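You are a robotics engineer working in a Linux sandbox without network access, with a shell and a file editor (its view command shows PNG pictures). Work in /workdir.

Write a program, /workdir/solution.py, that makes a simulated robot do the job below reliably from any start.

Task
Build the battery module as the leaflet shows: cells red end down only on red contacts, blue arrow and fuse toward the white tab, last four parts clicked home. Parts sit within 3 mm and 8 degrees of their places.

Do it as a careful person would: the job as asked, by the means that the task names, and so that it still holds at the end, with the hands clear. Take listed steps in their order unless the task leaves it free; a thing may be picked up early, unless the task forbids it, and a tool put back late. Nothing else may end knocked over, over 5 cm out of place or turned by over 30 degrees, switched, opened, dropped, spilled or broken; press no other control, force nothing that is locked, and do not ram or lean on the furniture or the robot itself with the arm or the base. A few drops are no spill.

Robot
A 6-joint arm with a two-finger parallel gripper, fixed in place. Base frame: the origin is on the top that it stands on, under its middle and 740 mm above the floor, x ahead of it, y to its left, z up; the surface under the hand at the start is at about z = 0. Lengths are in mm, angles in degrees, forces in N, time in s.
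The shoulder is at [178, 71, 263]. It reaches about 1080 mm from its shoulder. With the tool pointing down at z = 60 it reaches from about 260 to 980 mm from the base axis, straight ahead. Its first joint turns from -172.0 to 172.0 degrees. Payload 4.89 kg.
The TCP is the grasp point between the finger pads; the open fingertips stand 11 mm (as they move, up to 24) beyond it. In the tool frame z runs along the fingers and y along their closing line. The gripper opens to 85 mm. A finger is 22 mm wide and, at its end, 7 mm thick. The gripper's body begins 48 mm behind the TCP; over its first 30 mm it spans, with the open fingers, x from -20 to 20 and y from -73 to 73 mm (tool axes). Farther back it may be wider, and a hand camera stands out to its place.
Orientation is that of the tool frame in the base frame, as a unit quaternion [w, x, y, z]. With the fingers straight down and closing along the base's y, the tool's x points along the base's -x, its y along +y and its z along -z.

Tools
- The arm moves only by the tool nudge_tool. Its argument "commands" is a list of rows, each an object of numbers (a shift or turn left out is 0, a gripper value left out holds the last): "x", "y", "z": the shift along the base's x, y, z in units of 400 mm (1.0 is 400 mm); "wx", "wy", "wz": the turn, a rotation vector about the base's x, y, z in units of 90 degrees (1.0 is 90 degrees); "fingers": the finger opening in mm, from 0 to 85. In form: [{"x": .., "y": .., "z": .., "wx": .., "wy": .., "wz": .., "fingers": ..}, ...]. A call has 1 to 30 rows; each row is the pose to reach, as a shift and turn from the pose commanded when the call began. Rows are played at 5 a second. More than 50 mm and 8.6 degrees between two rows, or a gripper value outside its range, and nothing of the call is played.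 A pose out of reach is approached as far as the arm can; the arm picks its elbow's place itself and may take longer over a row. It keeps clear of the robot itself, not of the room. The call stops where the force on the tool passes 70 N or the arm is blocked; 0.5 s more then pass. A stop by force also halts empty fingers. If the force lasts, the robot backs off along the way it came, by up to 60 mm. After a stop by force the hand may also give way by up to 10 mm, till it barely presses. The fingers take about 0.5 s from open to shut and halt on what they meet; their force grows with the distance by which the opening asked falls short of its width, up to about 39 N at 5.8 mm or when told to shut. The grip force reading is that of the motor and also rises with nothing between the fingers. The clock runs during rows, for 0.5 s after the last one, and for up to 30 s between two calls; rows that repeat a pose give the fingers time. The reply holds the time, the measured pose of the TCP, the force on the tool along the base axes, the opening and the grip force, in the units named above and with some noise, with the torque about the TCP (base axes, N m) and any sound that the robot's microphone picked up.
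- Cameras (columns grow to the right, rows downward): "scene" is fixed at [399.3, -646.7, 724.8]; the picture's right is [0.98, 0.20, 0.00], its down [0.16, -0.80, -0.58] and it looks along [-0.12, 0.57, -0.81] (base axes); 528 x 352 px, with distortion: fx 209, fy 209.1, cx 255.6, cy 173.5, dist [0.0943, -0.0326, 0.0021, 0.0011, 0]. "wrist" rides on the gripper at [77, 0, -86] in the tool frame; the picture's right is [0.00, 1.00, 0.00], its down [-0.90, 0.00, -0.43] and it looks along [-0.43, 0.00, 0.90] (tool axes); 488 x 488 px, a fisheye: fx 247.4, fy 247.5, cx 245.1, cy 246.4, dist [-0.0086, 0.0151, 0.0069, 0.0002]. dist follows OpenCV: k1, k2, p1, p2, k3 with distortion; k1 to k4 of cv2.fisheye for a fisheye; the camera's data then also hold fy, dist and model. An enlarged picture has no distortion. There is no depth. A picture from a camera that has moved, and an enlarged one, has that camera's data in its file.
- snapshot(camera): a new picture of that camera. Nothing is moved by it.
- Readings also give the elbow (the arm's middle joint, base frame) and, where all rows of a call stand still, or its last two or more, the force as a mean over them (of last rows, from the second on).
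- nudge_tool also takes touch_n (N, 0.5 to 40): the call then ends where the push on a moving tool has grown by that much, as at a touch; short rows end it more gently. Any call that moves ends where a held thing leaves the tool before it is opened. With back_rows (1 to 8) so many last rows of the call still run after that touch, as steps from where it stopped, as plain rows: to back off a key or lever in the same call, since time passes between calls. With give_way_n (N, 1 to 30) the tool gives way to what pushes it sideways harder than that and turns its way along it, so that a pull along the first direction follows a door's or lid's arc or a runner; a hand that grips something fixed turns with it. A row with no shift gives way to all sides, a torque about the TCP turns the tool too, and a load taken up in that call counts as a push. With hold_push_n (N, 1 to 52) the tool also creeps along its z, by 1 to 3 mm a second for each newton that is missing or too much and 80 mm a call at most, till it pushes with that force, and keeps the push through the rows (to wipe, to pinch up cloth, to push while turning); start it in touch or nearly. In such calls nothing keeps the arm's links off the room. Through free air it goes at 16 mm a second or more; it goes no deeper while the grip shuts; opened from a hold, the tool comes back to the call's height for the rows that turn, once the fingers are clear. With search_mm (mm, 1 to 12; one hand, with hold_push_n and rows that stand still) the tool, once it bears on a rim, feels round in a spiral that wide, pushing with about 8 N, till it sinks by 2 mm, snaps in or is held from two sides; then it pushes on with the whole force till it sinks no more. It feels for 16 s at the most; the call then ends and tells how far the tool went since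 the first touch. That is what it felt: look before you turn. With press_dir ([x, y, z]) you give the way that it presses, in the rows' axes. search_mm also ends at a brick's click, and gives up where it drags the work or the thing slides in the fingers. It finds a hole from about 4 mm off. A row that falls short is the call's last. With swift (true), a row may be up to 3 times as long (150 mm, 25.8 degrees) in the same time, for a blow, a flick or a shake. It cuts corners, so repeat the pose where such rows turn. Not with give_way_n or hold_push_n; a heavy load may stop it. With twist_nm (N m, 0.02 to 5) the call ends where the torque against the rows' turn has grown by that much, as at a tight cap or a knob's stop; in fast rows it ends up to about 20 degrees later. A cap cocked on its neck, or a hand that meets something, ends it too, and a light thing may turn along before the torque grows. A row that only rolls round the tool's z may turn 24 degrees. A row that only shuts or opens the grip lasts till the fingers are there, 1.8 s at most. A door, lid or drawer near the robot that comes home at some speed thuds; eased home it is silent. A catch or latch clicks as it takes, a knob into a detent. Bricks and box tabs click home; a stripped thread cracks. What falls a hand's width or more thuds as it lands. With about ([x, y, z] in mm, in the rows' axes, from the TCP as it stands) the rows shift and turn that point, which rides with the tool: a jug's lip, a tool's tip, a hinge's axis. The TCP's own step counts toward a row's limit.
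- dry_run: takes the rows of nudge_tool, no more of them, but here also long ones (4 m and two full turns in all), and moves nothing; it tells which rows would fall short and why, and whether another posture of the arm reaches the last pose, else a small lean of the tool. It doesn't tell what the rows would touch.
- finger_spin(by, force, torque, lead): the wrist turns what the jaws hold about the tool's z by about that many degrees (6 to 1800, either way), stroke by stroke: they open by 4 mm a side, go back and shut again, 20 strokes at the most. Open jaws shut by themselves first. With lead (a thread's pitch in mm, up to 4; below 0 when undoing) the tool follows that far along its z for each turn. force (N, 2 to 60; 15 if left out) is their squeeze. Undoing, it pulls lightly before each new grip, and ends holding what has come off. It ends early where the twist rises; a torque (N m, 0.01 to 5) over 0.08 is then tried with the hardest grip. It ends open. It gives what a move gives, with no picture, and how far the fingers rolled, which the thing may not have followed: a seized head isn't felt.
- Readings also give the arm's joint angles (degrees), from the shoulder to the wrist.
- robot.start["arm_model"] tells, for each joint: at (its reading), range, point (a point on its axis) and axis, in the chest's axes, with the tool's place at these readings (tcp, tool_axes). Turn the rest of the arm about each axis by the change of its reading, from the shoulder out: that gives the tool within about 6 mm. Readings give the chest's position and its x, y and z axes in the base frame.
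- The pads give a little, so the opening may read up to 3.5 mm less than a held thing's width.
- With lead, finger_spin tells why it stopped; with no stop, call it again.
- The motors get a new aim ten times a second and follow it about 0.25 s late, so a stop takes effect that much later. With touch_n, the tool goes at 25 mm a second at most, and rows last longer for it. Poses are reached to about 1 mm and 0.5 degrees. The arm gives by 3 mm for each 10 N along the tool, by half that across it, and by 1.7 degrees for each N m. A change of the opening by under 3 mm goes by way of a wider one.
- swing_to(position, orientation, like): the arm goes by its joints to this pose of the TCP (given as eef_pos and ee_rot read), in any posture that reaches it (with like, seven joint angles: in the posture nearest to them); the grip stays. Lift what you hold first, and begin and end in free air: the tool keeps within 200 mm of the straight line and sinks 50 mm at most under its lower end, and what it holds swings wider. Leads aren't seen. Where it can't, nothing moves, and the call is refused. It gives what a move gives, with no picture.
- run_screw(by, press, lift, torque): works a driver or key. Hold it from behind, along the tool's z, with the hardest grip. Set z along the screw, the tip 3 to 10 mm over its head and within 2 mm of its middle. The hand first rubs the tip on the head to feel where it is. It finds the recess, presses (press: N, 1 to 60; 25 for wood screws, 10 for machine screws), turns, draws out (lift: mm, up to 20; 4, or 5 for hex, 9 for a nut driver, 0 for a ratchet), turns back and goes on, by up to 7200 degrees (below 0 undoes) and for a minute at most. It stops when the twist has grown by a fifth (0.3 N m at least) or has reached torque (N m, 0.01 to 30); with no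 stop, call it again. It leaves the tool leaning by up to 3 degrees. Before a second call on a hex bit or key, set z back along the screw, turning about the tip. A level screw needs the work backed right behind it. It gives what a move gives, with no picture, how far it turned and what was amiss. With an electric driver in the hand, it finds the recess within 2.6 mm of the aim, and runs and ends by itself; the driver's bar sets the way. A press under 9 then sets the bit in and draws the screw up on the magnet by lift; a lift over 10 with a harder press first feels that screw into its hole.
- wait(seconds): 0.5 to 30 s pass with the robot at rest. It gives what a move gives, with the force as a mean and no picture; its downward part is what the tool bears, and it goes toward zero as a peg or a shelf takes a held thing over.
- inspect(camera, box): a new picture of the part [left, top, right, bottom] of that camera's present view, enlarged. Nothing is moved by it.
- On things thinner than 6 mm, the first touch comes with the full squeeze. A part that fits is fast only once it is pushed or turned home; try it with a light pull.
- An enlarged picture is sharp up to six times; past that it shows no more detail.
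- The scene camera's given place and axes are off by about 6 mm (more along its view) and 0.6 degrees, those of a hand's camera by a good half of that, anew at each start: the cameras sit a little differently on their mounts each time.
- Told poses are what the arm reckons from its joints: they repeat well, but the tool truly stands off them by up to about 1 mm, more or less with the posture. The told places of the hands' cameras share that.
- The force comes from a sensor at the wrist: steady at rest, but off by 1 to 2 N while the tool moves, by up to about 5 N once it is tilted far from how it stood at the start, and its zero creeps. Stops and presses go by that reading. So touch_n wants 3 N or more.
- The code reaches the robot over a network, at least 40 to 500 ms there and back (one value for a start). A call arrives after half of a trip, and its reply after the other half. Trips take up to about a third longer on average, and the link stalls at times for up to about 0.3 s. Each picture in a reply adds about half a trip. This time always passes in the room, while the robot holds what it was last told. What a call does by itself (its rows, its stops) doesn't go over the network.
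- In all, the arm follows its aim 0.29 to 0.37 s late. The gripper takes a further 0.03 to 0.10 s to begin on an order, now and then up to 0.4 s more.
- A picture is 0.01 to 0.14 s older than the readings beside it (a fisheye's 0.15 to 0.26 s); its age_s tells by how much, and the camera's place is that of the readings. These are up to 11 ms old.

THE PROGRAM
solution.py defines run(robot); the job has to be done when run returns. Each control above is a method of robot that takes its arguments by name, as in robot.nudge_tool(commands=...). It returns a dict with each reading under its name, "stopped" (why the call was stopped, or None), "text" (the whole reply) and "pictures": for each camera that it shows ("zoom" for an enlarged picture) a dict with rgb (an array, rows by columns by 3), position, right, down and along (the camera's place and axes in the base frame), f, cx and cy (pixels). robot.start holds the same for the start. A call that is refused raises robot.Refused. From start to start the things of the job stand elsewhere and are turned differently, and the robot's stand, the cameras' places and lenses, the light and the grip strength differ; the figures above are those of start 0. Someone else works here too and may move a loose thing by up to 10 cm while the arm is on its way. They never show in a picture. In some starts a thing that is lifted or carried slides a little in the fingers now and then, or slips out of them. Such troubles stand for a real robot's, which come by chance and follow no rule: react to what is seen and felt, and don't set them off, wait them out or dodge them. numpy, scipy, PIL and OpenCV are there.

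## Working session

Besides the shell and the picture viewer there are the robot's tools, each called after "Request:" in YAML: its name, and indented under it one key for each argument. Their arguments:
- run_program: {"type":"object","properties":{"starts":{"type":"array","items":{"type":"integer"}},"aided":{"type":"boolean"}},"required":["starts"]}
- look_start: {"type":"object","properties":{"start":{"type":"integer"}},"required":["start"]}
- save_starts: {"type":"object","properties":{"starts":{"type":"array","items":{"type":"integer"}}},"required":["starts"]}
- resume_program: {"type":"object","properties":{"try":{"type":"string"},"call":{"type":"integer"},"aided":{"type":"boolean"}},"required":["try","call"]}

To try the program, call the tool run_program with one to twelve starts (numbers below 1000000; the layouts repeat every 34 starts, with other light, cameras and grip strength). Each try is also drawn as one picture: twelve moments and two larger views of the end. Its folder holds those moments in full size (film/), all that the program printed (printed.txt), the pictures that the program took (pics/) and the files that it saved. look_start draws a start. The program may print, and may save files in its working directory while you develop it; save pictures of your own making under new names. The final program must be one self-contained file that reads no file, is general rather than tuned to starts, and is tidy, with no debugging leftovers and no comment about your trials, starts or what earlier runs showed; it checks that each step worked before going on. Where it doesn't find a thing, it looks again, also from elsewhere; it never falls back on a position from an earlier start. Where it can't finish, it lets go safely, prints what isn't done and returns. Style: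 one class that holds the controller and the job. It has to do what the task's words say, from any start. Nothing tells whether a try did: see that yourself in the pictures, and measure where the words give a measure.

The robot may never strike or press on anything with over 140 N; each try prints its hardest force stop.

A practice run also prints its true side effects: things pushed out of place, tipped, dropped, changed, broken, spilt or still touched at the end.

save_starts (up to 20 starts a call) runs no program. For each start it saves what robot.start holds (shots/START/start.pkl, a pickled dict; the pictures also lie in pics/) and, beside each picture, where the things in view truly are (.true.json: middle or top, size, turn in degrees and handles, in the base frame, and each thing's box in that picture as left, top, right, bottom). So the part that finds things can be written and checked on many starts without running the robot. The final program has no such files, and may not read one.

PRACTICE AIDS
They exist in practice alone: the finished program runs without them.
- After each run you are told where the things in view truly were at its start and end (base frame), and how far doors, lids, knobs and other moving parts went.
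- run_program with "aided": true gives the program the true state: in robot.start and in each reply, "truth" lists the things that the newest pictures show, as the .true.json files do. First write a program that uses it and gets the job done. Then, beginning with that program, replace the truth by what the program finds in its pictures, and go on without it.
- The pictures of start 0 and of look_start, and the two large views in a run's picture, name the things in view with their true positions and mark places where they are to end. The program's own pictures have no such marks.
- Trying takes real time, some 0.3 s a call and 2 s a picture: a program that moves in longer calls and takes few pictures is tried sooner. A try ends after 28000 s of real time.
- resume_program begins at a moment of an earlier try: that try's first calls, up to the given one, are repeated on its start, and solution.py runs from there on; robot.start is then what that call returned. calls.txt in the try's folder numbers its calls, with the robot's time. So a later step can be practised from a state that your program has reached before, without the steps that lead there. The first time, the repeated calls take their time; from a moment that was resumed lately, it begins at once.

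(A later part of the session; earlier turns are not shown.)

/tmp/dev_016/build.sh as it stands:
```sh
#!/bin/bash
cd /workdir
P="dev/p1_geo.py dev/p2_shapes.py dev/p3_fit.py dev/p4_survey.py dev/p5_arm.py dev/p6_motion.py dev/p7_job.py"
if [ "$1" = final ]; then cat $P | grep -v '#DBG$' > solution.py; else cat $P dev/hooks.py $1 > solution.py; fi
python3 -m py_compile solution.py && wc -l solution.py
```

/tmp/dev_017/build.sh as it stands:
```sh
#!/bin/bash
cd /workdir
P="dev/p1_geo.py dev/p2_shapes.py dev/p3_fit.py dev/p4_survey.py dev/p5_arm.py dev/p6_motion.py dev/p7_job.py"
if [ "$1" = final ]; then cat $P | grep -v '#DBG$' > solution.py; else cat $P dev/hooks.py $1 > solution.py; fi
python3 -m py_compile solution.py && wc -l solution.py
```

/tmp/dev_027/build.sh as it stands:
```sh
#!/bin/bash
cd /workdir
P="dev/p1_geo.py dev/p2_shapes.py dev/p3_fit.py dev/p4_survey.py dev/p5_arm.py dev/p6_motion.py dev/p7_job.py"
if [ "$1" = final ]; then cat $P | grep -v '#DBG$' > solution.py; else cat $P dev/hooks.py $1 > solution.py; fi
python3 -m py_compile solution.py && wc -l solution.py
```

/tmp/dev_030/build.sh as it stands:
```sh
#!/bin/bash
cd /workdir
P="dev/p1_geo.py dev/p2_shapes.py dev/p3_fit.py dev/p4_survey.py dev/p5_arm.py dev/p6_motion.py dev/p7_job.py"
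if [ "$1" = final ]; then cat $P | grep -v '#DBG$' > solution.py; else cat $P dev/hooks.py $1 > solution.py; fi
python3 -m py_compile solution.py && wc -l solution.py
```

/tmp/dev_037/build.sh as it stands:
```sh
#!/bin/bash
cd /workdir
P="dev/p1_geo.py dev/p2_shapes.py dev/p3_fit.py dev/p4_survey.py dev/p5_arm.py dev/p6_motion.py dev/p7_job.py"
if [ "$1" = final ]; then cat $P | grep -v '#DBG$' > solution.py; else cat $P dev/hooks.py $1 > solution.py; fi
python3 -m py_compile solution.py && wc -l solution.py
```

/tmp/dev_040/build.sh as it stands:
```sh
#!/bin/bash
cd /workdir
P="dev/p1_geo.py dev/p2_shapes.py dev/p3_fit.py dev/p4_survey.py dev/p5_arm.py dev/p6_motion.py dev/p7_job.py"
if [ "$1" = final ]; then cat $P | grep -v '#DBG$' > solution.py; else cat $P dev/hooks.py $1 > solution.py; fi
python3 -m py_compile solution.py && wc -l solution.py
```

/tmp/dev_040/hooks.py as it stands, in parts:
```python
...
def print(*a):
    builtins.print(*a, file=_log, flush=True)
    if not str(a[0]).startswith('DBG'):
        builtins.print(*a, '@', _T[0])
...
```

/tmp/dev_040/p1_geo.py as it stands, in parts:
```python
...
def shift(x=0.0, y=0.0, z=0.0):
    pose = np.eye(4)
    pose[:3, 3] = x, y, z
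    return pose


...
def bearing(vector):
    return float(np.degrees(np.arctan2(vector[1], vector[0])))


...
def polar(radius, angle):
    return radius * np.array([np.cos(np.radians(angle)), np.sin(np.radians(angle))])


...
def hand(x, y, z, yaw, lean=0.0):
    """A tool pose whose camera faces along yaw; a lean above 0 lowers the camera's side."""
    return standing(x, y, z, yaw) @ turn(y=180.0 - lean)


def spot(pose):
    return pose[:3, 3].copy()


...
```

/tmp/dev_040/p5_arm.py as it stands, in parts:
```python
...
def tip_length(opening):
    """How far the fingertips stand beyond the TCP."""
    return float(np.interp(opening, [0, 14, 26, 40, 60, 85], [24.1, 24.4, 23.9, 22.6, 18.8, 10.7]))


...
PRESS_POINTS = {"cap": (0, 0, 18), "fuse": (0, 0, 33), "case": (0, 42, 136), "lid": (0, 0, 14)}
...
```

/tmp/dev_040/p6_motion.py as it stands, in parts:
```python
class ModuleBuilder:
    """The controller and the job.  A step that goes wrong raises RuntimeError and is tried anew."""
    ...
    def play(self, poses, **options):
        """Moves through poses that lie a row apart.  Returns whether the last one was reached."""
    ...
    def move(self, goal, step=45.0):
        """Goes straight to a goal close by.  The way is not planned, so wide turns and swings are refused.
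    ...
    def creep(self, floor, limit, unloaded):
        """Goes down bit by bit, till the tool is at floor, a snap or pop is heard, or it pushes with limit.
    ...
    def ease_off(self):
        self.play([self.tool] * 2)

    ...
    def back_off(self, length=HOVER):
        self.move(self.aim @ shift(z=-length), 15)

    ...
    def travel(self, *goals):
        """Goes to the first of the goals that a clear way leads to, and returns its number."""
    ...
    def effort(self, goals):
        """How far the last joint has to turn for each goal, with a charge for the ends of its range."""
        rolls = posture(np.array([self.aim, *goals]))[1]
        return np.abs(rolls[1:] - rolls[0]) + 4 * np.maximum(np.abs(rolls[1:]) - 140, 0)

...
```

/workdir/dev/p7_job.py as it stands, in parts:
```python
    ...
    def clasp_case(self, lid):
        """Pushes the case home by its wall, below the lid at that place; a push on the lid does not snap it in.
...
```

```bash
cd /workdir && cat > dev/x_stress.py <<'EOF'


def wiggle(self, point, load):
    self.opening = 0.0
    goals = [hand(*point[:2], point[2] + 10 + tip_length(0), bearing(self.base[:3, 0]) + yaw) for yaw in (0, 180)]
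    self.travel(*(goals[k] for k in np.argsort(self.effort(goals))))
    self.move(shift(z=-5) @ self.aim, 8)
    snaps, zero = self.snaps, self.force
    self.creep(self.aim[2, 3] - 12, load, zero)
    centre = self.aim
    for k in range(24):
        if self.snaps < snaps:
            break
        self.play([shift(*polar(0.8 + 0.1 * k, 137 * k)) @ centre])
        print('DBG wiggle', k, self.force - zero)
    self.ease_off()
    self.back_off(30)
    print('wiggled: snaps', self.snaps)


_secure, _clasp, MODE = ModuleBuilder.secure, ModuleBuilder.clasp_case, []
def _cl(self, lid):
    before = self.snaps
    _clasp(self, lid)
    print('clasp', before, '->', self.snaps)
ModuleBuilder.clasp_case = _cl
def _sec(self):
    if len(self.built) == 13:
        if not MODE:
            _secure(self)
            MODE.append(int(self.reading['time'] * 10) % 3)
            print('mode', MODE[0])
            if MODE[0]:
                wiggle(self, spot(self.built[-1].pose) + self.base[:3, :3] @ PRESS_POINTS['case'], 18)
        return
    if len(self.built) == 14 and len(MODE) == 1:
        MODE.append(1)
        if MODE[0] == 0:
            _secure(self)
            wiggle(self, spot(self.built[-1].pose) + [0, 0, 14], 18)
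        if MODE[0] != 1:
            self.clasp_case(spot(self.built[-1].pose))
    _secure(self)
ModuleBuilder.secure = _sec
EOF
dev/build.sh dev/x_stress.py
```

```text
1992 solution.py
```

Request:
run_program:
  starts: [300,301,302,303,304,305,306,307,308,309]
  aided: true

```text
start 300: the program ran to its end; ended at 861 s after 564 calls; force stops 0; side effects: none; picture: runs/055_start300/film.png
truly, at the start (base frame, mm): green battery cell middle [539.0, -20.0, 33.0], turned -35.0 degrees; green battery cell middle [401.0, -26.0, 39.0], turned -101.0 degrees; green battery cell middle [424.0, -72.0, 39.0], turned -78.0 degrees; green battery cell middle [752.0, -143.0, 33.0], turned -143.0 degrees; green battery cell middle [339.0, -27.0, 39.0], turned -32.0 degrees; green battery cell middle [362.0, -74.0, 39.0], turned -9.0 degrees; green battery cell middle [597.0, -87.0, 33.0], turned 48.0 degrees; bus plate middle [465.0, -261.0, 27.0], turned 96.0 degrees; spacer sleeve middle [644.0, -387.0, 13.0], turned -176.0 degrees; guard board middle [877.0, -282.0, 10.0], turned 53.0 degrees; retainer cap middle [537.0, -314.0, 9.0], turned 123.0 degrees; orange fuse middle [633.0, -490.0, 5.0], turned -131.0 degrees; module case middle [503.0, 134.0, 68.0], turned 26.0 degrees; module lid middle [1026.0, -274.0, 7.0], turned -33.0 degrees; contact base middle [641.0, -207.0, 22.0], turned -45.0 degrees; cell rack middle [387.0, -61.0, 9.0], turned -64.0 degrees
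truly, at the end (base frame, mm): module case middle [644.0, -205.0, 92.0], turned -3.0 degrees; module lid middle [644.0, -205.0, 162.0], turned -43.0 degrees; contact base middle [642.0, -207.0, 22.0], turned -45.0 degrees; board rest middle [785.0, -275.0, 5.0], turned -45.0 degrees; fuse block middle [813.0, -396.0, 9.0], turned -45.0 degrees; cell rack middle [387.0, -61.0, 9.0], turned -64.0 degrees; module leaflet middle [877.0, 41.0, 133.0], turned -38.0 degrees
mode 0 @ 748.5
wiggled: snaps 3 @ 842.9
clasp 3 -> 4 @ 857.3
The module is built. @ 857.3

start 301: the program ran to its end; ended at 1157 s after 659 calls; force stops 0; side effects: none; picture: runs/055_start301/film.png
truly, at the start (base frame, mm): green battery cell middle [916.0, -403.0, 33.0], turned -107.0 degrees; green battery cell middle [799.0, -255.0, 39.0], turned 160.0 degrees; green battery cell middle [652.0, -460.0, 33.0], turned -135.0 degrees; green battery cell middle [479.0, -468.0, 33.0], turned -64.0 degrees; green battery cell middle [807.0, -194.0, 39.0], turned -131.0 degrees; green battery cell middle [757.0, -209.0, 39.0], turned -108.0 degrees; green battery cell middle [544.0, -177.0, 33.0], turned -135.0 degrees; bus plate middle [301.0, -217.0, 27.0], turned -5.0 degrees; spacer sleeve middle [493.0, -109.0, 13.0], turned 33.0 degrees; guard board middle [392.0, -383.0, 19.0], turned 116.0 degrees; retainer cap middle [142.0, -462.0, 9.0], turned 15.0 degrees; orange fuse middle [75.0, -290.0, 5.0], turned -65.0 degrees; module case middle [765.0, -401.0, 68.0], turned -54.0 degrees; module lid middle [221.0, -391.0, 7.0], turned 178.0 degrees; module leaflet middle [463.0, -628.0, 133.0], turned -173.0 degrees; board rest middle [350.0, -360.0, 5.0],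 turned 180.0 degrees
truly, at the end (base frame, mm): module case middle [500.0, -310.0, 92.0], turned -68.0 degrees; module lid middle [501.0, -310.0, 162.0], turned -180.0 degrees; contact base middle [500.0, -307.0, 22.0], turned 180.0 degrees; board rest middle [350.0, -360.0, 5.0], turned 180.0 degrees; fuse block middle [245.0, -295.0, 9.0], turned 180.0 degrees; cell rack middle [766.0, -235.0, 9.0], turned -163.0 degrees; module leaflet middle [463.0, -628.0, 133.0], turned -173.0 degrees
Trouble: the bus plate is not where it was seen. @ 567.3
Trouble: the board is not where it was seen. @ 671.3
Trouble: the board is not where it was seen. @ 699.9
Trouble: the board is not where it was seen. @ 730.5
Trouble: the board is not where it was seen. @ 769.4
mode 0 @ 1055.4
wiggled: snaps 3 @ 1139.4
clasp 3 -> 4 @ 1151.7
The module is built. @ 1151.7

start 302: the program ran to its end; ended at 910 s after 639 calls; force stops 0; side effects: none; picture: runs/055_start302/film.png
truly, at the start (base frame, mm): green battery cell middle [994.0, -278.0, 33.0], turned 10.0 degrees; green battery cell middle [876.0, -303.0, 39.0], turned 143.0 degrees; green battery cell middle [763.0, -454.0, 33.0], turned -178.0 degrees; green battery cell middle [702.0, -202.0, 33.0], turned -44.0 degrees; green battery cell middle [902.0, -247.0, 39.0], turned -148.0 degrees; green battery cell middle [850.0, -247.0, 39.0], turned -125.0 degrees; green battery cell middle [789.0, -185.0, 13.0], turned 2.0 degrees; bus plate middle [564.0, -166.0, 27.0], turned 25.0 degrees; spacer sleeve middle [443.0, -485.0, 13.0], turned -176.0 degrees; guard board middle [621.0, -449.0, 10.0], turned -120.0 degrees; retainer cap middle [303.0, -167.0, 9.0], turned 17.0 degrees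; orange fuse middle [262.0, -402.0, 5.0], turned -31.0 degrees; module case middle [961.0, -404.0, 68.0], turned -60.0 degrees; module lid middle [320.0, -607.0, 7.0], turned 128.0 degrees; fuse block middle [345.0, -295.0, 9.0], turned 180.0 degrees; board rest middle [450.0, -360.0, 5.0], turned 180.0 degrees
truly, at the end (base frame, mm): module case middle [601.0, -311.0, 92.0], turned -89.0 degrees; module lid middle [601.0, -311.0, 161.0], turned 179.0 degrees; contact base middle [600.0, -307.0, 22.0], turned -179.0 degrees; board rest middle [450.0, -360.0, 5.0], turned 180.0 degrees; fuse block middle [345.0, -295.0, 9.0], turned 180.0 degrees; cell rack middle [850.0, -275.0, 9.0], turned -180.0 degrees; module leaflet middle [670.0, -634.0, 133.0], turned -179.0 degrees
Trouble: the bus plate is not where it was seen. @ 459.6
mode 2 @ 774.8
wiggled: snaps 3 @ 824.2
clasp 3 -> 3 @ 881.9
The module is built. @ 905.9

start 303: the program ran to its end; ended at 970 s after 696 calls; force stops 0; side effects: none; picture: runs/055_start303/film.png
truly, at the start (base frame, mm): green battery cell middle [793.0, -518.0, 33.0], turned 172.0 degrees; green battery cell middle [695.0, -358.0, 33.0], turned -114.0 degrees; green battery cell middle [732.0, -243.0, 39.0], turned -176.0 degrees; green battery cell middle [573.0, -450.0, 33.0], turned -165.0 degrees; green battery cell middle [789.0, -165.0, 39.0], turned -130.0 degrees; green battery cell middle [740.0, -181.0, 39.0], turned -107.0 degrees; green battery cell middle [690.0, -197.0, 39.0], turned -84.0 degrees; bus plate middle [407.0, -164.0, 27.0], turned 176.0 degrees; spacer sleeve middle [339.0, -290.0, 13.0], turned -97.0 degrees; guard board middle [382.0, -471.0, 10.0], turned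 137.0 degrees; retainer cap middle [307.0, -73.0, 9.0], turned -70.0 degrees; orange fuse middle [305.0, -161.0, 5.0], turned 57.0 degrees; module case middle [716.0, -441.0, 68.0], turned 5.0 degrees; module lid middle [60.0, -388.0, 7.0], turned 118.0 degrees; module leaflet middle [474.0, -658.0, 133.0], turned -175.0 degrees; fuse block middle [245.0, -295.0, 9.0], turned 180.0 degrees
truly, at the end (base frame, mm): module case middle [501.0, -311.0, 92.0], turned -7.0 degrees; module lid middle [501.0, -311.0, 161.0], turned -180.0 degrees; contact base middle [500.0, -307.0, 22.0], turned -179.0 degrees; board rest middle [350.0, -360.0, 5.0], turned 180.0 degrees; fuse block middle [245.0, -295.0, 9.0], turned 180.0 degrees; cell rack middle [749.0, -208.0, 9.0], turned -162.0 degrees; module leaflet middle [474.0, -658.0, 133.0], turned -175.0 degrees
Trouble: the cell is not where it was seen. @ 81.9
Trouble: the cell has left the fingers. @ 417.5
Trouble: the cell does not sit in its place. @ 440.5
mode 2 @ 819.5
wiggled: snaps 3 @ 864.7
clasp 3 -> 3 @ 944.6
The module is built. @ 966.3

start 304: the program ran to its end; ended at 833 s after 600 calls; force stops 0; side effects: none; picture: runs/055_start304/film.png
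truly, at the start (base frame, mm): green battery cell middle [1006.0, -257.0, 33.0], turned -38.0 degrees; green battery cell middle [860.0, -260.0, 39.0], turned 140.0 degrees; green battery cell middle [808.0, -257.0, 39.0], turned 163.0 degrees; green battery cell middle [503.0, -359.0, 33.0], turned 5.0 degrees; green battery cell middle [900.0, -82.0, 33.0], turned 4.0 degrees; green battery cell middle [836.0, -203.0, 39.0], turned -128.0 degrees; green battery cell middle [785.0, -200.0, 39.0], turned -105.0 degrees; bus plate middle [641.0, -95.0, 27.0], turned -42.0 degrees; spacer sleeve middle [333.0, -477.0, 13.0], turned -59.0 degrees; guard board middle [550.0, -457.0, 10.0], turned -140.0 degrees; retainer cap middle [450.0, -133.0, 9.0], turned -171.0 degrees; orange fuse middle [415.0, -206.0, 5.0], turned 24.0 degrees; module case middle [765.0, -422.0, 68.0], turned 173.0 degrees; module lid middle [224.0, -158.0, 7.0], turned -75.0 degrees; contact base middle [600.0, -256.0, 22.0], turned 180.0 degrees
truly, at the end (base frame, mm): module case middle [600.0, -261.0, 92.0], turned 174.0 degrees; module lid middle [600.0, -261.0, 161.0], turned 0.0 degrees; contact base middle [600.0, -257.0, 22.0], turned -179.0 degrees; board rest middle [450.0, -310.0, 5.0], turned 180.0 degrees; cell rack middle [834.0, -231.0, 9.0], turned 177.0 degrees; fuse block middle [345.0, -245.0, 9.0], turned 180.0 degrees; module leaflet middle [560.0, -627.0, 133.0], turned 179.0 degrees
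mode 1 @ 694.9
wiggled: snaps 3 @ 744.0
The module is built. @ 828.6

start 305: the program ran to its end; ended at 812 s after 550 calls; force stops 0; side effects: none; picture: runs/055_start305/film.png
truly, at the start (base frame, mm): green battery cell middle [803.0, -271.0, 39.0], turned -129.0 degrees; green battery cell middle [727.0, -308.0, 39.0], turned 143.0 degrees; green battery cell middle [635.0, -430.0, 33.0], turned 21.0 degrees; green battery cell middle [608.0, -373.0, 13.0], turned -88.0 degrees; green battery cell middle [771.0, -176.0, 13.0], turned -178.0 degrees; green battery cell middle [705.0, -56.0, 33.0], turned 71.0 degrees; green battery cell middle [649.0, -252.0, 39.0], turned -102.0 degrees; bus plate middle [471.0, -116.0, 27.0], turned -50.0 degrees; spacer sleeve middle [361.0, -106.0, 13.0], turned -159.0 degrees; guard board middle [322.0, -353.0, 18.0], turned 88.0 degrees; retainer cap middle [272.0, -221.0, 9.0], turned -123.0 degrees; orange fuse middle [101.0, -264.0, 5.0], turned -67.0 degrees; module case middle [465.0, -453.0, 68.0], turned -147.0 degrees; module lid middle [192.0, -458.0, 7.0], turned 14.0 degrees
truly, at the end (base frame, mm): module case middle [501.0, -311.0, 92.0], turned -133.0 degrees; module lid middle [500.0, -310.0, 162.0], turned 0.0 degrees; contact base middle [500.0, -307.0, 22.0], turned -179.0 degrees; board rest middle [346.0, -380.0, 5.0], turned 180.0 degrees; fuse block middle [245.0, -295.0, 9.0], turned 180.0 degrees; cell rack middle [701.0, -280.0, 9.0], turned -180.0 degrees; module leaflet middle [561.0, -649.0, 133.0], turned 179.0 degrees
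mode 2 @ 704.9
wiggled: snaps 3 @ 753.0
clasp 3 -> 4 @ 807.5
The module is built. @ 807.5

start 306: the program ran to its end; ended at 874 s after 572 calls; force stops 0; side effects: none; picture: runs/055_start306/film.png
truly, at the start (base frame, mm): green battery cell middle [849.0, -414.0, 33.0], turned 20.0 degrees; green battery cell middle [705.0, -135.0, 39.0], turned 153.0 degrees; green battery cell middle [559.0, -341.0, 33.0], turned -110.0 degrees; green battery cell middle [426.0, -375.0, 33.0], turned -34.0 degrees; green battery cell middle [721.0, -75.0, 39.0], turned -138.0 degrees; green battery cell middle [669.0, -84.0, 39.0], turned -115.0 degrees; green battery cell middle [618.0, -93.0, 39.0], turned -92.0 degrees; bus plate middle [288.0, -94.0, 27.0], turned -65.0 degrees; spacer sleeve middle [379.0, -119.0, 13.0], turned 22.0 degrees; guard board middle [303.0, -393.0, 10.0], turned 107.0 degrees; retainer cap middle [120.0, -272.0, 9.0], turned 162.0 degrees; orange fuse middle [273.0, -219.0, 5.0], turned 128.0 degrees; module case middle [585.0, -448.0, 68.0], turned -93.0 degrees; module lid middle [168.0, -379.0, 7.0], turned -84.0 degrees; contact base middle [450.0, -256.0, 22.0], turned 180.0 degrees; board rest middle [300.0, -310.0, 5.0], turned 180.0 degrees
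truly, at the end (base frame, mm): module case middle [450.0, -260.0, 92.0], turned -49.0 degrees; module lid middle [450.0, -259.0, 162.0], turned 0.0 degrees; contact base middle [450.0, -256.0, 22.0], turned -180.0 degrees; board rest middle [300.0, -310.0, 5.0], turned 180.0 degrees; fuse block middle [195.0, -245.0, 9.0], turned 180.0 degrees; cell rack middle [674.0, -112.0, 9.0], turned -170.0 degrees; module leaflet middle [292.0, -576.0, 133.0], turned 179.0 degrees
mode 1 @ 779.2
wiggled: snaps 3 @ 829.3
The module is built. @ 869.1

start 307: the program ran to its end; ended at 818 s after 591 calls; force stops 0; side effects: none; picture: runs/055_start307/film.png
truly, at the start (base frame, mm): green battery cell middle [389.0, -804.0, 33.0], turned -119.0 degrees; green battery cell middle [358.0, -662.0, 33.0], turned 171.0 degrees; green battery cell middle [282.0, -746.0, 33.0], turned 31.0 degrees; green battery cell middle [388.0, -585.0, 33.0], turned -27.0 degrees; green battery cell middle [573.0, -695.0, 39.0], turned 163.0 degrees; green battery cell middle [539.0, -656.0, 39.0], turned -174.0 degrees; green battery cell middle [543.0, -570.0, 13.0], turned 135.0 degrees; bus plate middle [337.0, -332.0, 27.0], turned -77.0 degrees; spacer sleeve middle [-12.0, -263.0, 13.0], turned 44.0 degrees; guard board middle [433.0, -444.0, 10.0], turned 57.0 degrees; retainer cap middle [159.0, -555.0, 9.0], turned -173.0 degrees; orange fuse middle [215.0, -289.0, 5.0], turned 10.0 degrees; module case middle [225.0, -688.0, 68.0], turned -56.0 degrees; module lid middle [18.0, -406.0, 7.0], turned -142.0 degrees; module leaflet middle [36.0, -750.0, 133.0], turned 134.0 degrees
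truly, at the end (base frame, mm): module case middle [276.0, -502.0, 92.0], turned -51.0 degrees; module lid middle [276.0, -502.0, 161.0], turned -44.0 degrees; contact base middle [278.0, -500.0, 22.0], turned 136.0 degrees; board rest middle [134.0, -431.0, 5.0], turned 135.0 degrees; fuse block middle [106.0, -311.0, 9.0], turned 135.0 degrees; module leaflet middle [36.0, -750.0, 133.0], turned 134.0 degrees; cell rack middle [517.0, -674.0, 9.0], turned 131.0 degrees
mode 1 @ 689.2
wiggled: snaps 3 @ 732.6
The module is built. @ 814.4

start 308: the program ran to its end; ended at 1364 s after 833 calls; force stops 0; side effects: none; picture: runs/055_start308/film.png
truly, at the start (base frame, mm): green battery cell middle [889.0, -211.0, 33.0], turned -117.0 degrees; green battery cell middle [780.0, -268.0, 13.0], turned 1.0 degrees; green battery cell middle [722.0, -203.0, 39.0], turned 168.0 degrees; green battery cell middle [494.0, -425.0, 33.0], turned 155.0 degrees; green battery cell middle [799.0, -145.0, 39.0], turned -146.0 degrees; green battery cell middle [747.0, -146.0, 39.0], turned -123.0 degrees; green battery cell middle [634.0, -270.0, 33.0], turned -20.0 degrees; bus plate middle [390.0, -75.0, 27.0], turned 9.0 degrees; spacer sleeve middle [106.0, -388.0, 13.0], turned 18.0 degrees; guard board middle [529.0, -150.0, 10.0], turned -49.0 degrees; retainer cap middle [423.0, -195.0, 9.0], turned 73.0 degrees; orange fuse middle [355.0, -183.0, 5.0], turned 171.0 degrees; module case middle [800.0, -404.0, 68.0], turned -125.0 degrees; module lid middle [207.0, -470.0, 7.0], turned -102.0 degrees; fuse block middle [245.0, -295.0, 9.0], turned 180.0 degrees; board rest middle [350.0, -360.0, 5.0], turned 180.0 degrees
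truly, at the end (base frame, mm): green battery cell middle [501.0, -283.0, 48.0], turned -12.0 degrees; green battery cell middle [524.0, -298.0, 48.0], turned 122.0 degrees; green battery cell middle [478.0, -297.0, 48.0], turned 167.0 degrees; green battery cell middle [477.0, -324.0, 48.0], turned 109.0 degrees; green battery cell middle [500.0, -338.0, 48.0], turned -36.0 degrees; bus plate middle [501.0, -312.0, 100.0], turned 179.0 degrees; guard board middle [501.0, -313.0, 121.0], turned 179.0 degrees; retainer cap middle [501.0, -312.0, 123.0], turned 164.0 degrees; orange fuse middle [502.0, -288.0, 135.0], turned 179.0 degrees; module case middle [800.0, -404.0, 68.0], turned -125.0 degrees; module lid middle [207.0, -470.0, 7.0], turned -102.0 degrees; contact base middle [500.0, -307.0, 22.0], turned 180.0 degrees; board rest middle [350.0, -360.0, 5.0], turned 180.0 degrees; fuse block middle [245.0, -295.0, 9.0], turned 180.0 degrees; cell rack middle [748.0, -174.0, 9.0], turned -178.0 degrees; module leaflet middle [477.0, -668.0, 133.0], turned 178.0 degrees
Trouble: the cell has left the fingers. @ 390.4
Trouble: the cell does not sit in its place. @ 413.7
Trouble: the fuse does not sit in its place. @ 733.5
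Trouble: the fuse lies so that it cannot be gripped. @ 776.8
Trouble: the fuse lies so that it cannot be gripped. @ 810.8
Trouble: the fuse lies so that it cannot be gripped. @ 856.0
Trouble: the fuse lies so that it cannot be gripped. @ 899.0
Trouble: the fuse lies so that it cannot be gripped. @ 956.1
Trouble: the fuse lies so that it cannot be gripped. @ 1010.3
Trouble: the fuse lies so that it cannot be gripped. @ 1082.9
Trouble: the fuse lies so that it cannot be gripped. @ 1153.1
Trouble: the fuse lies so that it cannot be gripped. @ 1227.2
Trouble: the fuse lies so that it cannot be gripped. @ 1287.0
Trouble: the fuse lies so that it cannot be gripped. @ 1348.3
Given up, as too many tries have failed.  Not done: fuse, case, lid. @ 1348.3

start 309: the program ran to its end; ended at 1343 s after 801 calls; force stops 0; side effects: none; picture: runs/055_start309/film.png
truly, at the start (base frame, mm): green battery cell middle [1012.0, -262.0, 33.0], turned 37.0 degrees; green battery cell middle [870.0, -256.0, 39.0], turned 146.0 degrees; green battery cell middle [818.0, -259.0, 39.0], turned 169.0 degrees; green battery cell middle [712.0, -360.0, 13.0], turned -100.0 degrees; green battery cell middle [893.0, -47.0, 33.0], turned 110.0 degrees; green battery cell middle [842.0, -202.0, 39.0], turned -122.0 degrees; green battery cell middle [790.0, -204.0, 39.0], turned -99.0 degrees; bus plate middle [504.0, -423.0, 27.0], turned 3.0 degrees; spacer sleeve middle [498.0, -156.0, 13.0], turned 166.0 degrees; guard board middle [584.0, -4.0, 10.0], turned 107.0 degrees; retainer cap middle [578.0, -131.0, 9.0], turned 29.0 degrees; orange fuse middle [385.0, -149.0, 5.0], turned -134.0 degrees; module case middle [807.0, -370.0, 68.0], turned -123.0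 degrees; module lid middle [315.0, -401.0, 7.0], turned -80.0 degrees; fuse block middle [345.0, -245.0, 9.0], turned 180.0 degrees; board rest middle [450.0, -310.0, 5.0], turned 180.0 degrees
truly, at the end (base frame, mm): green battery cell middle [600.0, -233.0, 48.0], turned -48.0 degrees; green battery cell middle [623.0, -247.0, 48.0], turned -105.0 degrees; green battery cell middle [576.0, -247.0, 48.0], turned -115.0 degrees; bus plate middle [599.0, -260.0, 100.0], turned 180.0 degrees; spacer sleeve middle [599.0, -261.0, 98.0], turned 167.0 degrees; guard board middle [599.0, -261.0, 121.0], turned 180.0 degrees; retainer cap middle [599.0, -260.0, 123.0], turned -59.0 degrees; orange fuse middle [599.0, -236.0, 135.0], turned 179.0 degrees; module case middle [749.0, -361.0, 68.0], turned -124.0 degrees; module lid middle [315.0, -401.0, 7.0], turned -80.0 degrees; contact base middle [600.0, -257.0, 22.0], turned 180.0 degrees; board rest middle [450.0, -310.0, 5.0], turned 180.0 degrees; cell rack middle [843.0, -230.0, 9.0], turned -177.0 degrees; fuse block middle [345.0, -245.0, 9.0], turned 180.0 degrees; module leaflet middle [639.0, -597.0, 133.0], turned 179.0 degrees
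Trouble: the fuse does not sit in its place. @ 698.1
Trouble: the fuse lies so that it cannot be gripped. @ 743.1
Trouble: the fuse lies so that it cannot be gripped. @ 776.9
Trouble: the fuse lies so that it cannot be gripped. @ 826.3
Trouble: the fuse lies so that it cannot be gripped. @ 877.5
Trouble: the fuse lies so that it cannot be gripped. @ 937.9
Trouble: the fuse lies so that it cannot be gripped. @ 994.9
Trouble: the fuse lies so that it cannot be gripped. @ 1061.8
Trouble: the fuse lies so that it cannot be gripped. @ 1130.7
Trouble: the fuse lies so that it cannot be gripped. @ 1194.4
Trouble: the fuse lies so that it cannot be gripped. @ 1261.7
Trouble: the fuse lies so that it cannot be gripped. @ 1329.6
Given up, as too many tries have failed.  Not done: fuse, case, lid. @ 1329.6
```

```bash
cd /workdir && dev/build.sh final
```

```text
1850 solution.py
```

```bash
cd /workdir; for s in 308 309; do echo == $s; sed -n '/STEP 11 fuse/,$p' runs/055_start$s/log.txt | cut -c1-230 | head -52; done
```

```text
== 308
DBG STEP 11 fuse t 683.9
DBG 67 t687 locate fuse 0.96 [ 355.6 -182.2    4.5] tilt 90.0 [0.96] | true-est [-0.6 -0.8  0.5] tilt 90 yaw 171.0
DBG grip fuse lean 30 room 3.0 suits True open 43
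DBG 68 t690 locate fuse 0.94 [ 355.6 -182.1    4.5] tilt 90.0 [0.94] | true-est [-0.6 -0.9  0.5] tilt 90 yaw 171.0
DBG squeeze gap 28.8 F [-3.8  1.3  0.4] off [-0.   0.8  0.2]
DBG 69 t703 in hand fuse 0.80 [ 503.1 -285.6  159.4] tilt 3.2 [1.2 0.8 1.4] [ 0.2  3.3 -0.2] | true-est [-1.1 -0.4 -2.4] tilt 1 yaw 180.0
DBG creep 6.7 [-0.3  0.  -0.4]
DBG creep 6.7 [-0.3  0.4 -0.4]
DBG creep 5.8 [-0.6  0.6  0.1]
DBG creep 4.9 [-0.6  0.7  0.9]
DBG creep 4.3 [-0.3  1.   1.3]
DBG creep 3.4 [-0.8  1.   1.7]
DBG creep 2.9 [-0.5  0.9  2.1]
DBG creep 2.3 [-0.2  0.6  2.9]
DBG creep 1.2 [0.1 0.5 2.2]
DBG creep 0.8 [-0.1  0.7  2.6]
DBG creep 0.1 [-0.6  0.3  3.7]
DBG creep -0.5 [-0.1  0.7  5.2]
DBG felt [0.2 0.  7.5] [ 6.3 -1.   5.2] False
DBG creep 13.5 [0.  0.8 5.2]
DBG creep 12.9 [-0.3  0.5  6.4]
DBG creep 12.0 [-0.2  0.   7.9]
DBG heard: pop 0 nudge_tool
DBG creep 10.6 [-0.2  1.4  6.5]
DBG 70 t728 built fuse 0.95 [ 502.5 -285.7  137.7] tilt 0.7 [ 0.5 -0.1  6.7] [-0.6  0.3  0.3] | true-est [-0.5 -1.3 -2.7] tilt 1 yaw 179.0
DBG 71 t734 built fuse 0.87 [ 502.3 -286.6  135.3] tilt 0.4 [ 0.4 -0.9  4.3] [-0.4  0.2  0.5] | true-est [-0.3 -0.4 -0.3] tilt 1 yaw 179.0
Trouble: the fuse does not sit in its place.
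DBG stock [] missing {}
DBG STEP 11 fuse t 747.7
DBG creep 12.0 [-0.2 -0.1  0. ]
DBG creep 11.1 [ 0.  -0.1 -0.1]
DBG creep 9.9 [-0.2  0.1  0.2]
DBG creep 8.8 [-0.1 -0.1  0.1]
DBG creep 8.8 [-0.1 -0.1  0.3]
DBG creep 8.6 [ 0.  -0.1  2.8]
DBG creep 8.4 [-0.3  0.   5.1]
DBG creep 8.4 [ 0.  -0.1  5. ]
DBG creep 8.3 [-0.4  0.6  7.5]
DBG creep 8.2 [0.5 0.2 9.2]
DBG creep 8.1 [-0.4  0.9  9.1]
DBG heard: snap 1 nudge_tool
DBG creep 7.4 [-0.4  0.5 10.1]
DBG 72 t771 locate fuse 0.85 [ 502.1 -286.7  135.3] tilt 0.0 [0.85] | true-est [-0.1 -1.3 -0.3] tilt 1 yaw 179.0
DBG 73 t777 locate fuse 0.77 [ 502.3 -286.8  135.3] tilt 0.0 [0.77] | true-est [-0.3 -1.2 -0.3] tilt 1 yaw 179.0
DBG 74 t777 free fuse 0.44 [ 502.5 -287.5  134.8] tilt 27.4 | true-est [-0.5 -0.5  0.2] tilt 1 yaw 179.0
Trouble: the fuse lies so that it cannot be gripped.
DBG stock [] missing {}
DBG STEP 11 fuse t 800.2
DBG 75 t806 locate fuse 0.91 [ 502.5 -286.8  135.3] tilt 0.0 [0.91] | true-est [-0.5 -1.2 -0.3] tilt 1 yaw 179.0
DBG 76 t811 locate fuse 0.82 [ 502.7 -286.9  135.3] tilt 0.0 [0.82] | true-est [-0.7 -1.1 -0.3] tilt 1 yaw 179.0
DBG 77 t811 free fuse 0.47 [ 502.2 -287.5  134.8] tilt 27.7 | true-est [-0.2 -0.5  0.2] tilt 1 yaw 179.0
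Trouble: the fuse lies so that it cannot be gripped.
== 309
DBG STEP 11 fuse t 614.7
DBG 62 t618 locate fuse 0.95 [ 384.2 -150.8    4.5] tilt 90.0 [0.95] | true-est [0.8 1.8 0.5] tilt 90 yaw -134.0
DBG grip fuse lean 0 room 3.0 suits False open 43
DBG 63 t622 locate fuse 0.93 [ 384.4 -150.6    4.5] tilt 90.0 [0.93] | true-est [0.6 1.6 0.5] tilt 90 yaw -134.0
DBG squeeze gap 28.9 F [-0.2  1.   1.2] off [ 0.1 -0.4 -0.1]
DBG 64 t634 in hand fuse 0.84 [695.9 -82.2  48.8] tilt 91.2 [ 0.6 -0.7  0.3] [-0.4 -1.1 -0.8] | true-est [0.1 1.2 0.2] tilt 90 yaw -90.0
DBG 65 t647 locate fuse 0.96 [695.9 -82.1   4.5] tilt 90.0 [0.96] | true-est [0.1 1.1 0.5] tilt 90 yaw -90.0
DBG grip fuse lean 30 room 3.0 suits True open 43
DBG 66 t650 locate fuse 0.96 [695.9 -82.1   4.5] tilt 90.0 [0.96] | true-est [0.1 1.1 0.5] tilt 90 yaw -90.0
DBG squeeze gap 29.2 F [-0.3  0.6  0.9] off [ 0.3 -0.1  0.8]
DBG 67 t664 in hand fuse 0.92 [ 599.5 -235.8  159.1] tilt 3.9 [ 0.2 -0.3  1.3] [ 0.1  3.7 -0.1] | true-est [ 0.5  1.8 -0.1] tilt 3 yaw 180.0
DBG creep 6.5 [-0.1  0.1 -0.4]
DBG creep 6.6 [-0.3 -0.2 -0.2]
DBG creep 5.6 [-0.1 -0.7 -0.3]
DBG creep 4.4 [-0.2 -0.3 -0.1]
DBG creep 3.7 [-0.5 -0.3 -0.4]
DBG creep 2.9 [-0.4  0.2 -0.3]
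DBG creep 2.4 [-0.5 -0.1  0. ]
DBG creep 1.6 [-0.5  0.   1. ]
DBG creep 1.1 [-0.6  0.   1.6]
DBG creep 0.6 [-0.7  0.   1.7]
DBG creep 0.3 [-0.4 -0.2  1.1]
DBG creep -1.1 [-0.3  0.4  1.2]
DBG felt [-0.  -0.1  6.9] [0.4 0.6 4.1] False
DBG creep 12.4 [-0.4  1.   2.2]
DBG creep 11.8 [-0.6  0.9  3.6]
DBG creep 11.3 [-0.4  0.1  4.7]
DBG creep 10.8 [-0.2  0.5  5.3]
DBG creep 10.2 [-0.3  0.6  5.8]
DBG heard: pop 0 nudge_tool
DBG creep 8.7 [0.2 0.5 4.8]
DBG 68 t693 built fuse 0.95 [ 599.  -235.9  137.7] tilt 0.5 [-0.4 -0.1  6.5] [-0.4 -0.3 -0.2] | true-est [ 0.  -0.1 -2.7] tilt 0 yaw 179.0
DBG 69 t698 built fuse 0.88 [ 598.7 -237.   134.9] tilt 0.7 [-0.7 -1.3  3.7] [-0.5 -0.4 -0.2] | true-est [0.3 1.  0.1] tilt 0 yaw 179.0
Trouble: the fuse does not sit in its place.
DBG stock [] missing {}
DBG STEP 11 fuse t 712.5
DBG creep 11.1 [-0.6  0.  -0.3]
DBG creep 11.1 [-0.4  0.2 -0.2]
DBG creep 10.3 [-0.2 -0.1 -0.5]
DBG creep 9.2 [-0.4 -0.3 -0.8]
DBG creep 8.0 [-0.4  0.2 -0.1]
DBG creep 7.1 [-0.1  0.  -0.2]
DBG creep 7.1 [-0.4 -0.2  0. ]
DBG creep 7.0 [-0.5  0.1  1.8]
DBG creep 6.9 [-0.6  0.4  3.9]
DBG creep 6.7 [-0.1 -0.1  5.7]
DBG creep 6.7 [-0.1 -0.1  5.8]
DBG creep 6.6 [ 0.2 -0.2  8.8]
DBG heard: snap 1 nudge_tool
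DBG creep 5.6 [-0.4 -0.1  9.1]
DBG 70 t738 locate fuse 0.92 [ 598.7 -236.9  134.9] tilt 0.0 [0.92] | true-est [0.3 0.9 0.1] tilt 0 yaw 179.0
DBG 71 t743 locate fuse 0.90 [ 598.7 -236.9  134.9] tilt 0.0 [0.9] | true-est [0.3 0.9 0.1] tilt 0 yaw 179.0
```

```bash
cd /workdir && grep -h " built fuse" runs/03[3-7]_start*/log.txt runs/055_start*/log.txt | cut -c1-170 | awk '{ $1="";$2="";$3=""; print }' | tail -48
```

```text
   built fuse 0.95 [ 548. -235.8 133.1] tilt 0.4 [-0.4 2.2 2.1] [ 0.4 -0. 0.1] | true-est [ 0. 0.8 -0.1] tilt 0 yaw -180.0
   built fuse 0.95 [ 554.1 -236.6 133.6] tilt 0.5 [0.6 0.3 2.1] [-0.4 -0.3 -1.3] | true-est [-1.1 -0.4 -1.6] tilt 0 yaw -3.0
   built fuse 0.96 [ 551. -238.8 132.7] tilt 0.8 [ 0.8 -0.2 1.7] [ 0.7 0.2 -0.8] | true-est [-0. 0.8 0.3] tilt 1 yaw 0.0
   built fuse 0.97 [ 504. -285.6 134.1] tilt 0.2 [ 1. -0.4 2.7] [-0.1 -0.1 0.3] | true-est [-2. -0.4 -1.1] tilt 1 yaw 180.0
   built fuse 0.96 [ 399.8 -289.3 133.5] tilt 0.2 [-0.3 -1. 2.2] [ 0.2 -0.1 0.3] | true-est [ 0.2 1.3 -0.5] tilt 0 yaw 1.0
   built fuse 0.95 [ 626.6 -223. 134. ] tilt 0.2 [0.2 0. 2.6] [ 0.1 -0.2 0.4] | true-est [ 0.4 1. -1. ] tilt 0 yaw -44.0
   built fuse 0.95 [ 498.5 -285.5 133.5] tilt 0.3 [-1.1 -0.1 2.5] [-0.1 0.3 0.8] | true-est [ 0.5 -0.5 -0.5] tilt 1 yaw 0.0
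   built fuse 0.97 [ 598.8 -288.3 133.1] tilt 0.7 [ 0.1 -1.2 1.4] [ 0.7 -0.2 -0.7] | true-est [ 1.2 0.3 -1.1] tilt 0 yaw 1.0
   built fuse 0.90 [ 498.4 -286.3 133.8] tilt 0.3 [-0.5 -0.6 2.4] [ 0.2 -0.2 -0.1] | true-est [ 0.6 -0.7 -0.8] tilt 1 yaw -180.0
   built fuse 0.84 [ 602.9 -235. 133.6] tilt 0.2 [1.4 0.5 1.5] [0.1 0.1 0.2] | true-est [-1.9 -0. -1.6] tilt 1 yaw 1.0
   built fuse 0.97 [ 501.2 -287.6 133.4] tilt 0.8 [ 0.4 -0.8 1.8] [ 0.8 -0.1 0. ] | true-est [-0.2 1.6 -1.4] tilt 0 yaw 0.0
   built fuse 0.94 [ 449.7 -233.5 133.4] tilt 0.1 [-0.4 0.4 2.3] [0. 0.1 0.6] | true-est [ 0.3 -1.5 -1.4] tilt 1 yaw 180.0
   built fuse 0.96 [ 292.9 -483.6 134.2] tilt 0.2 [-0. 1.1 2.4] [-0.1 0.2 -0.1] | true-est [ 0.1 -0.4 -1.2] tilt 0 yaw -46.0
   built fuse 0.95 [ 499.2 -283. 134.3] tilt 0.3 [0.1 1.1 2.2] [-0.3 -0.2 -0.3] | true-est [-0.2 -2. -1.3] tilt 0 yaw 179.0
   built fuse 0.95 [ 599.5 -234.9 134.3] tilt 0.3 [-0.3 0.8 2.5] [-0.3 0.1 0.6] | true-est [ 0.5 -0.1 -1.3] tilt 0 yaw 180.0
   built fuse 0.91 [ 500.9 -286.2 133.7] tilt 0.4 [ 1. -0.5 2.3] [0.2 0.3 0.2] | true-est [-0.9 0.2 -0.7] tilt 1 yaw -180.0
   built fuse 0.92 [ 551.4 -234.6 132.7] tilt 0.7 [0.3 0.1 1.1] [0.6 0.4 0.6] | true-est [-0.4 -1.4 0.3] tilt 1 yaw 1.0
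   built fuse 0.96 [ 502.4 -284.8 133.2] tilt 1.0 [ 1.3 -0.7 2. ] [1. 0. 0.5] | true-est [-1.4 0.8 -1.2] tilt 1 yaw 1.0
   built fuse 0.95 [ 550.8 -235.8 133.6] tilt 0.1 [0. 0.1 2.8] [0.1 0.1 0.7] | true-est [ 0.2 -0.2 -0.6] tilt 0 yaw 180.0
   built fuse 0.89 [ 501.5 -284.6 132.9] tilt 0.5 [ 1. -0.4 1.4] [-0.5 0.1 0.5] | true-est [-0.5 -1.4 -0.9] tilt 0 yaw 1.0
   built fuse 0.94 [ 498. -284. 133.9] tilt 0.7 [-0.5 1.1 2.6] [-0.5 -0.5 -0.5] | true-est [ 1. -1. -0.9] tilt 0 yaw 179.0
   built fuse 0.97 [ 287. -603.1 133.6] tilt 1.0 [ 1.8 -1. 2.2] [0.2 1. 0.5] | true-est [-1. 1.1 -0.6] tilt 1 yaw -90.0
   built fuse 0.95 [ 450.3 -237.2 133.5] tilt 1.0 [-0.6 -0.9 1.9] [ 1. 0.1 -0.4] | true-est [ 0.7 1.2 -1.5] tilt 1 yaw 0.0
   built fuse 0.95 [ 548.1 -285. 136.4] tilt 0.3 [-0.7 0.7 5.4] [-0.3 -0.2 0. ] | true-est [ 0.9 -1. -3.4] tilt 1 yaw -179.0
   built fuse 0.87 [ 548. -286.4 132.7] tilt 0.4 [-0.7 -0.6 1.7] [ 0.3 -0.2 0.1] | true-est [1. 0.4 0.3] tilt 1 yaw -179.0
   built fuse 0.96 [ 550.2 -185.4 133.6] tilt 0.4 [0.1 0.9 2.3] [-0.3 0.1 -0.1] | true-est [-0.2 -0.6 -0.6] tilt 1 yaw 180.0
   built fuse 0.97 [ 447.1 -287.9 133.5] tilt 1.3 [-0.6 -0.7 2.6] [ 1.3 -0. -0.2] | true-est [ 0.9 0.9 -0.5] tilt 1 yaw -1.0
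   built fuse 0.93 [ 498.3 -185.2 133.9] tilt 0.4 [-1.4 0.8 2.1] [-0.3 0.3 0.3] | true-est [ 0.7 -0.8 -1.9] tilt 1 yaw -180.0
   built fuse 0.96 [ 400.9 -283.6 133.8] tilt 0.3 [ 0.2 -0.1 2.6] [-0.3 -0. 0.3] | true-est [ 0.1 -1.4 -0.8] tilt 0 yaw -179.0
   built fuse 0.97 [ 501.6 -283.9 133.3] tilt 0.5 [0. 0.2 2.1] [-0.1 -0.5 -0.1] | true-est [-0.6 -2.1 -0.3] tilt 1 yaw 0.0
   built fuse 0.97 [ 603.3 -315.1 134.5] tilt 0.7 [1.5 0.8 2.7] [ 0.7 0.1 -0.1] | true-est [-1.3 2.1 -1.5] tilt 0 yaw 180.0
   built fuse 0.94 [ 548.8 -233. 136.1] tilt 0.8 [-0.9 1.6 5.3] [-0.7 -0.4 -0.7] | true-est [ 1.2 -2. -3.1] tilt 0 yaw 179.0
   built fuse 0.82 [ 548.6 -234.5 132.1] tilt 0.7 [-1. 0.1 1.3] [-0.3 -0.6 -0.6] | true-est [ 1.4 -0.5 0.9] tilt 0 yaw 179.0
   built fuse 0.96 [ 449.8 -285. 133.9] tilt 0.4 [ 0.4 -0.6 2.4] [-0.3 -0.3 -0. ] | true-est [ 0.2 -1. -1.9] tilt 1 yaw -179.0
   built fuse 0.94 [ 500.1 -284.5 133.4] tilt 0.5 [0. 0.3 2.3] [0.1 0.5 0.8] | true-est [-0.1 -1.5 -1.4] tilt 1 yaw -178.0
   built fuse 0.95 [ 627. -225. 133.7] tilt 0.4 [-0.1 -0.6 2.6] [ 0.2 -0.3 0.1] | true-est [ 1. 2. -1.7] tilt 1 yaw -46.0
   built fuse 0.92 [ 503.1 -285.7 133.4] tilt 0.4 [ 1.3 -0.7 2.2] [ 0.3 0.2 -0.1] | true-est [-1.1 -0.3 -0.4] tilt 0 yaw 1.0
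   built fuse 0.96 [ 598.3 -287.3 132.8] tilt 0.4 [-0.1 -1.4 1.6] [ 0.4 0.1 -0.3] | true-est [ 0.7 1.3 -0.8] tilt 0 yaw 0.0
   built fuse 0.96 [ 501.1 -285.9 133.8] tilt 0.1 [0. 0.6 2.6] [-0.1 0. 0.1] | true-est [-0.1 0.9 -0.8] tilt 1 yaw -180.0
   built fuse 0.95 [ 597.6 -236.1 134.4] tilt 0.1 [-0.8 -0.8 2.7] [0.1 0. 0. ] | true-est [ 1.4 0.1 -1.4] tilt 0 yaw 0.0
   built fuse 0.97 [ 501. -286.6 133.4] tilt 1.1 [-0.6 -0.3 2.3] [ 1.1 -0.1 0.6] | true-est [-1. 1.6 -0.4] tilt 1 yaw 1.0
   built fuse 0.91 [ 449.5 -232. 136.3] tilt 0.5 [-0.5 1.3 5.4] [ 0.4 0.2 -0.3] | true-est [ 0.5 -2. -3.3] tilt 1 yaw 179.0
   built fuse 0.86 [ 449.3 -233.3 132.6] tilt 1.0 [-0.7 -0.4 1.7] [-1. 0.3 -0.2] | true-est [ 0.7 -0.7 0.4] tilt 1 yaw 179.0
   built fuse 0.97 [ 292.4 -482.2 132.9] tilt 0.4 [-0.1 1.3 1.7] [-0.3 -0.3 -0.1] | true-est [ 0.6 -1.8 0.1] tilt 1 yaw -45.0
   built fuse 0.95 [ 502.5 -285.7 137.7] tilt 0.7 [ 0.5 -0.1 6.7] [-0.6 0.3 0.3] | true-est [-0.5 -1.3 -2.7] tilt 1 yaw 179.0
   built fuse 0.87 [ 502.3 -286.6 135.3] tilt 0.4 [ 0.4 -0.9 4.3] [-0.4 0.2 0.5] | true-est [-0.3 -0.4 -0.3] tilt 1 yaw 179.0
   built fuse 0.95 [ 599. -235.9 137.7] tilt 0.5 [-0.4 -0.1 6.5] [-0.4 -0.3 -0.2] | true-est [ 0. -0.1 -2.7] tilt 0 yaw 179.0
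   built fuse 0.88 [ 598.7 -237. 134.9] tilt 0.7 [-0.7 -1.3 3.7] [-0.5 -0.4 -0.2] | true-est [0.3 1. 0.1] tilt 0 yaw 179.0
```

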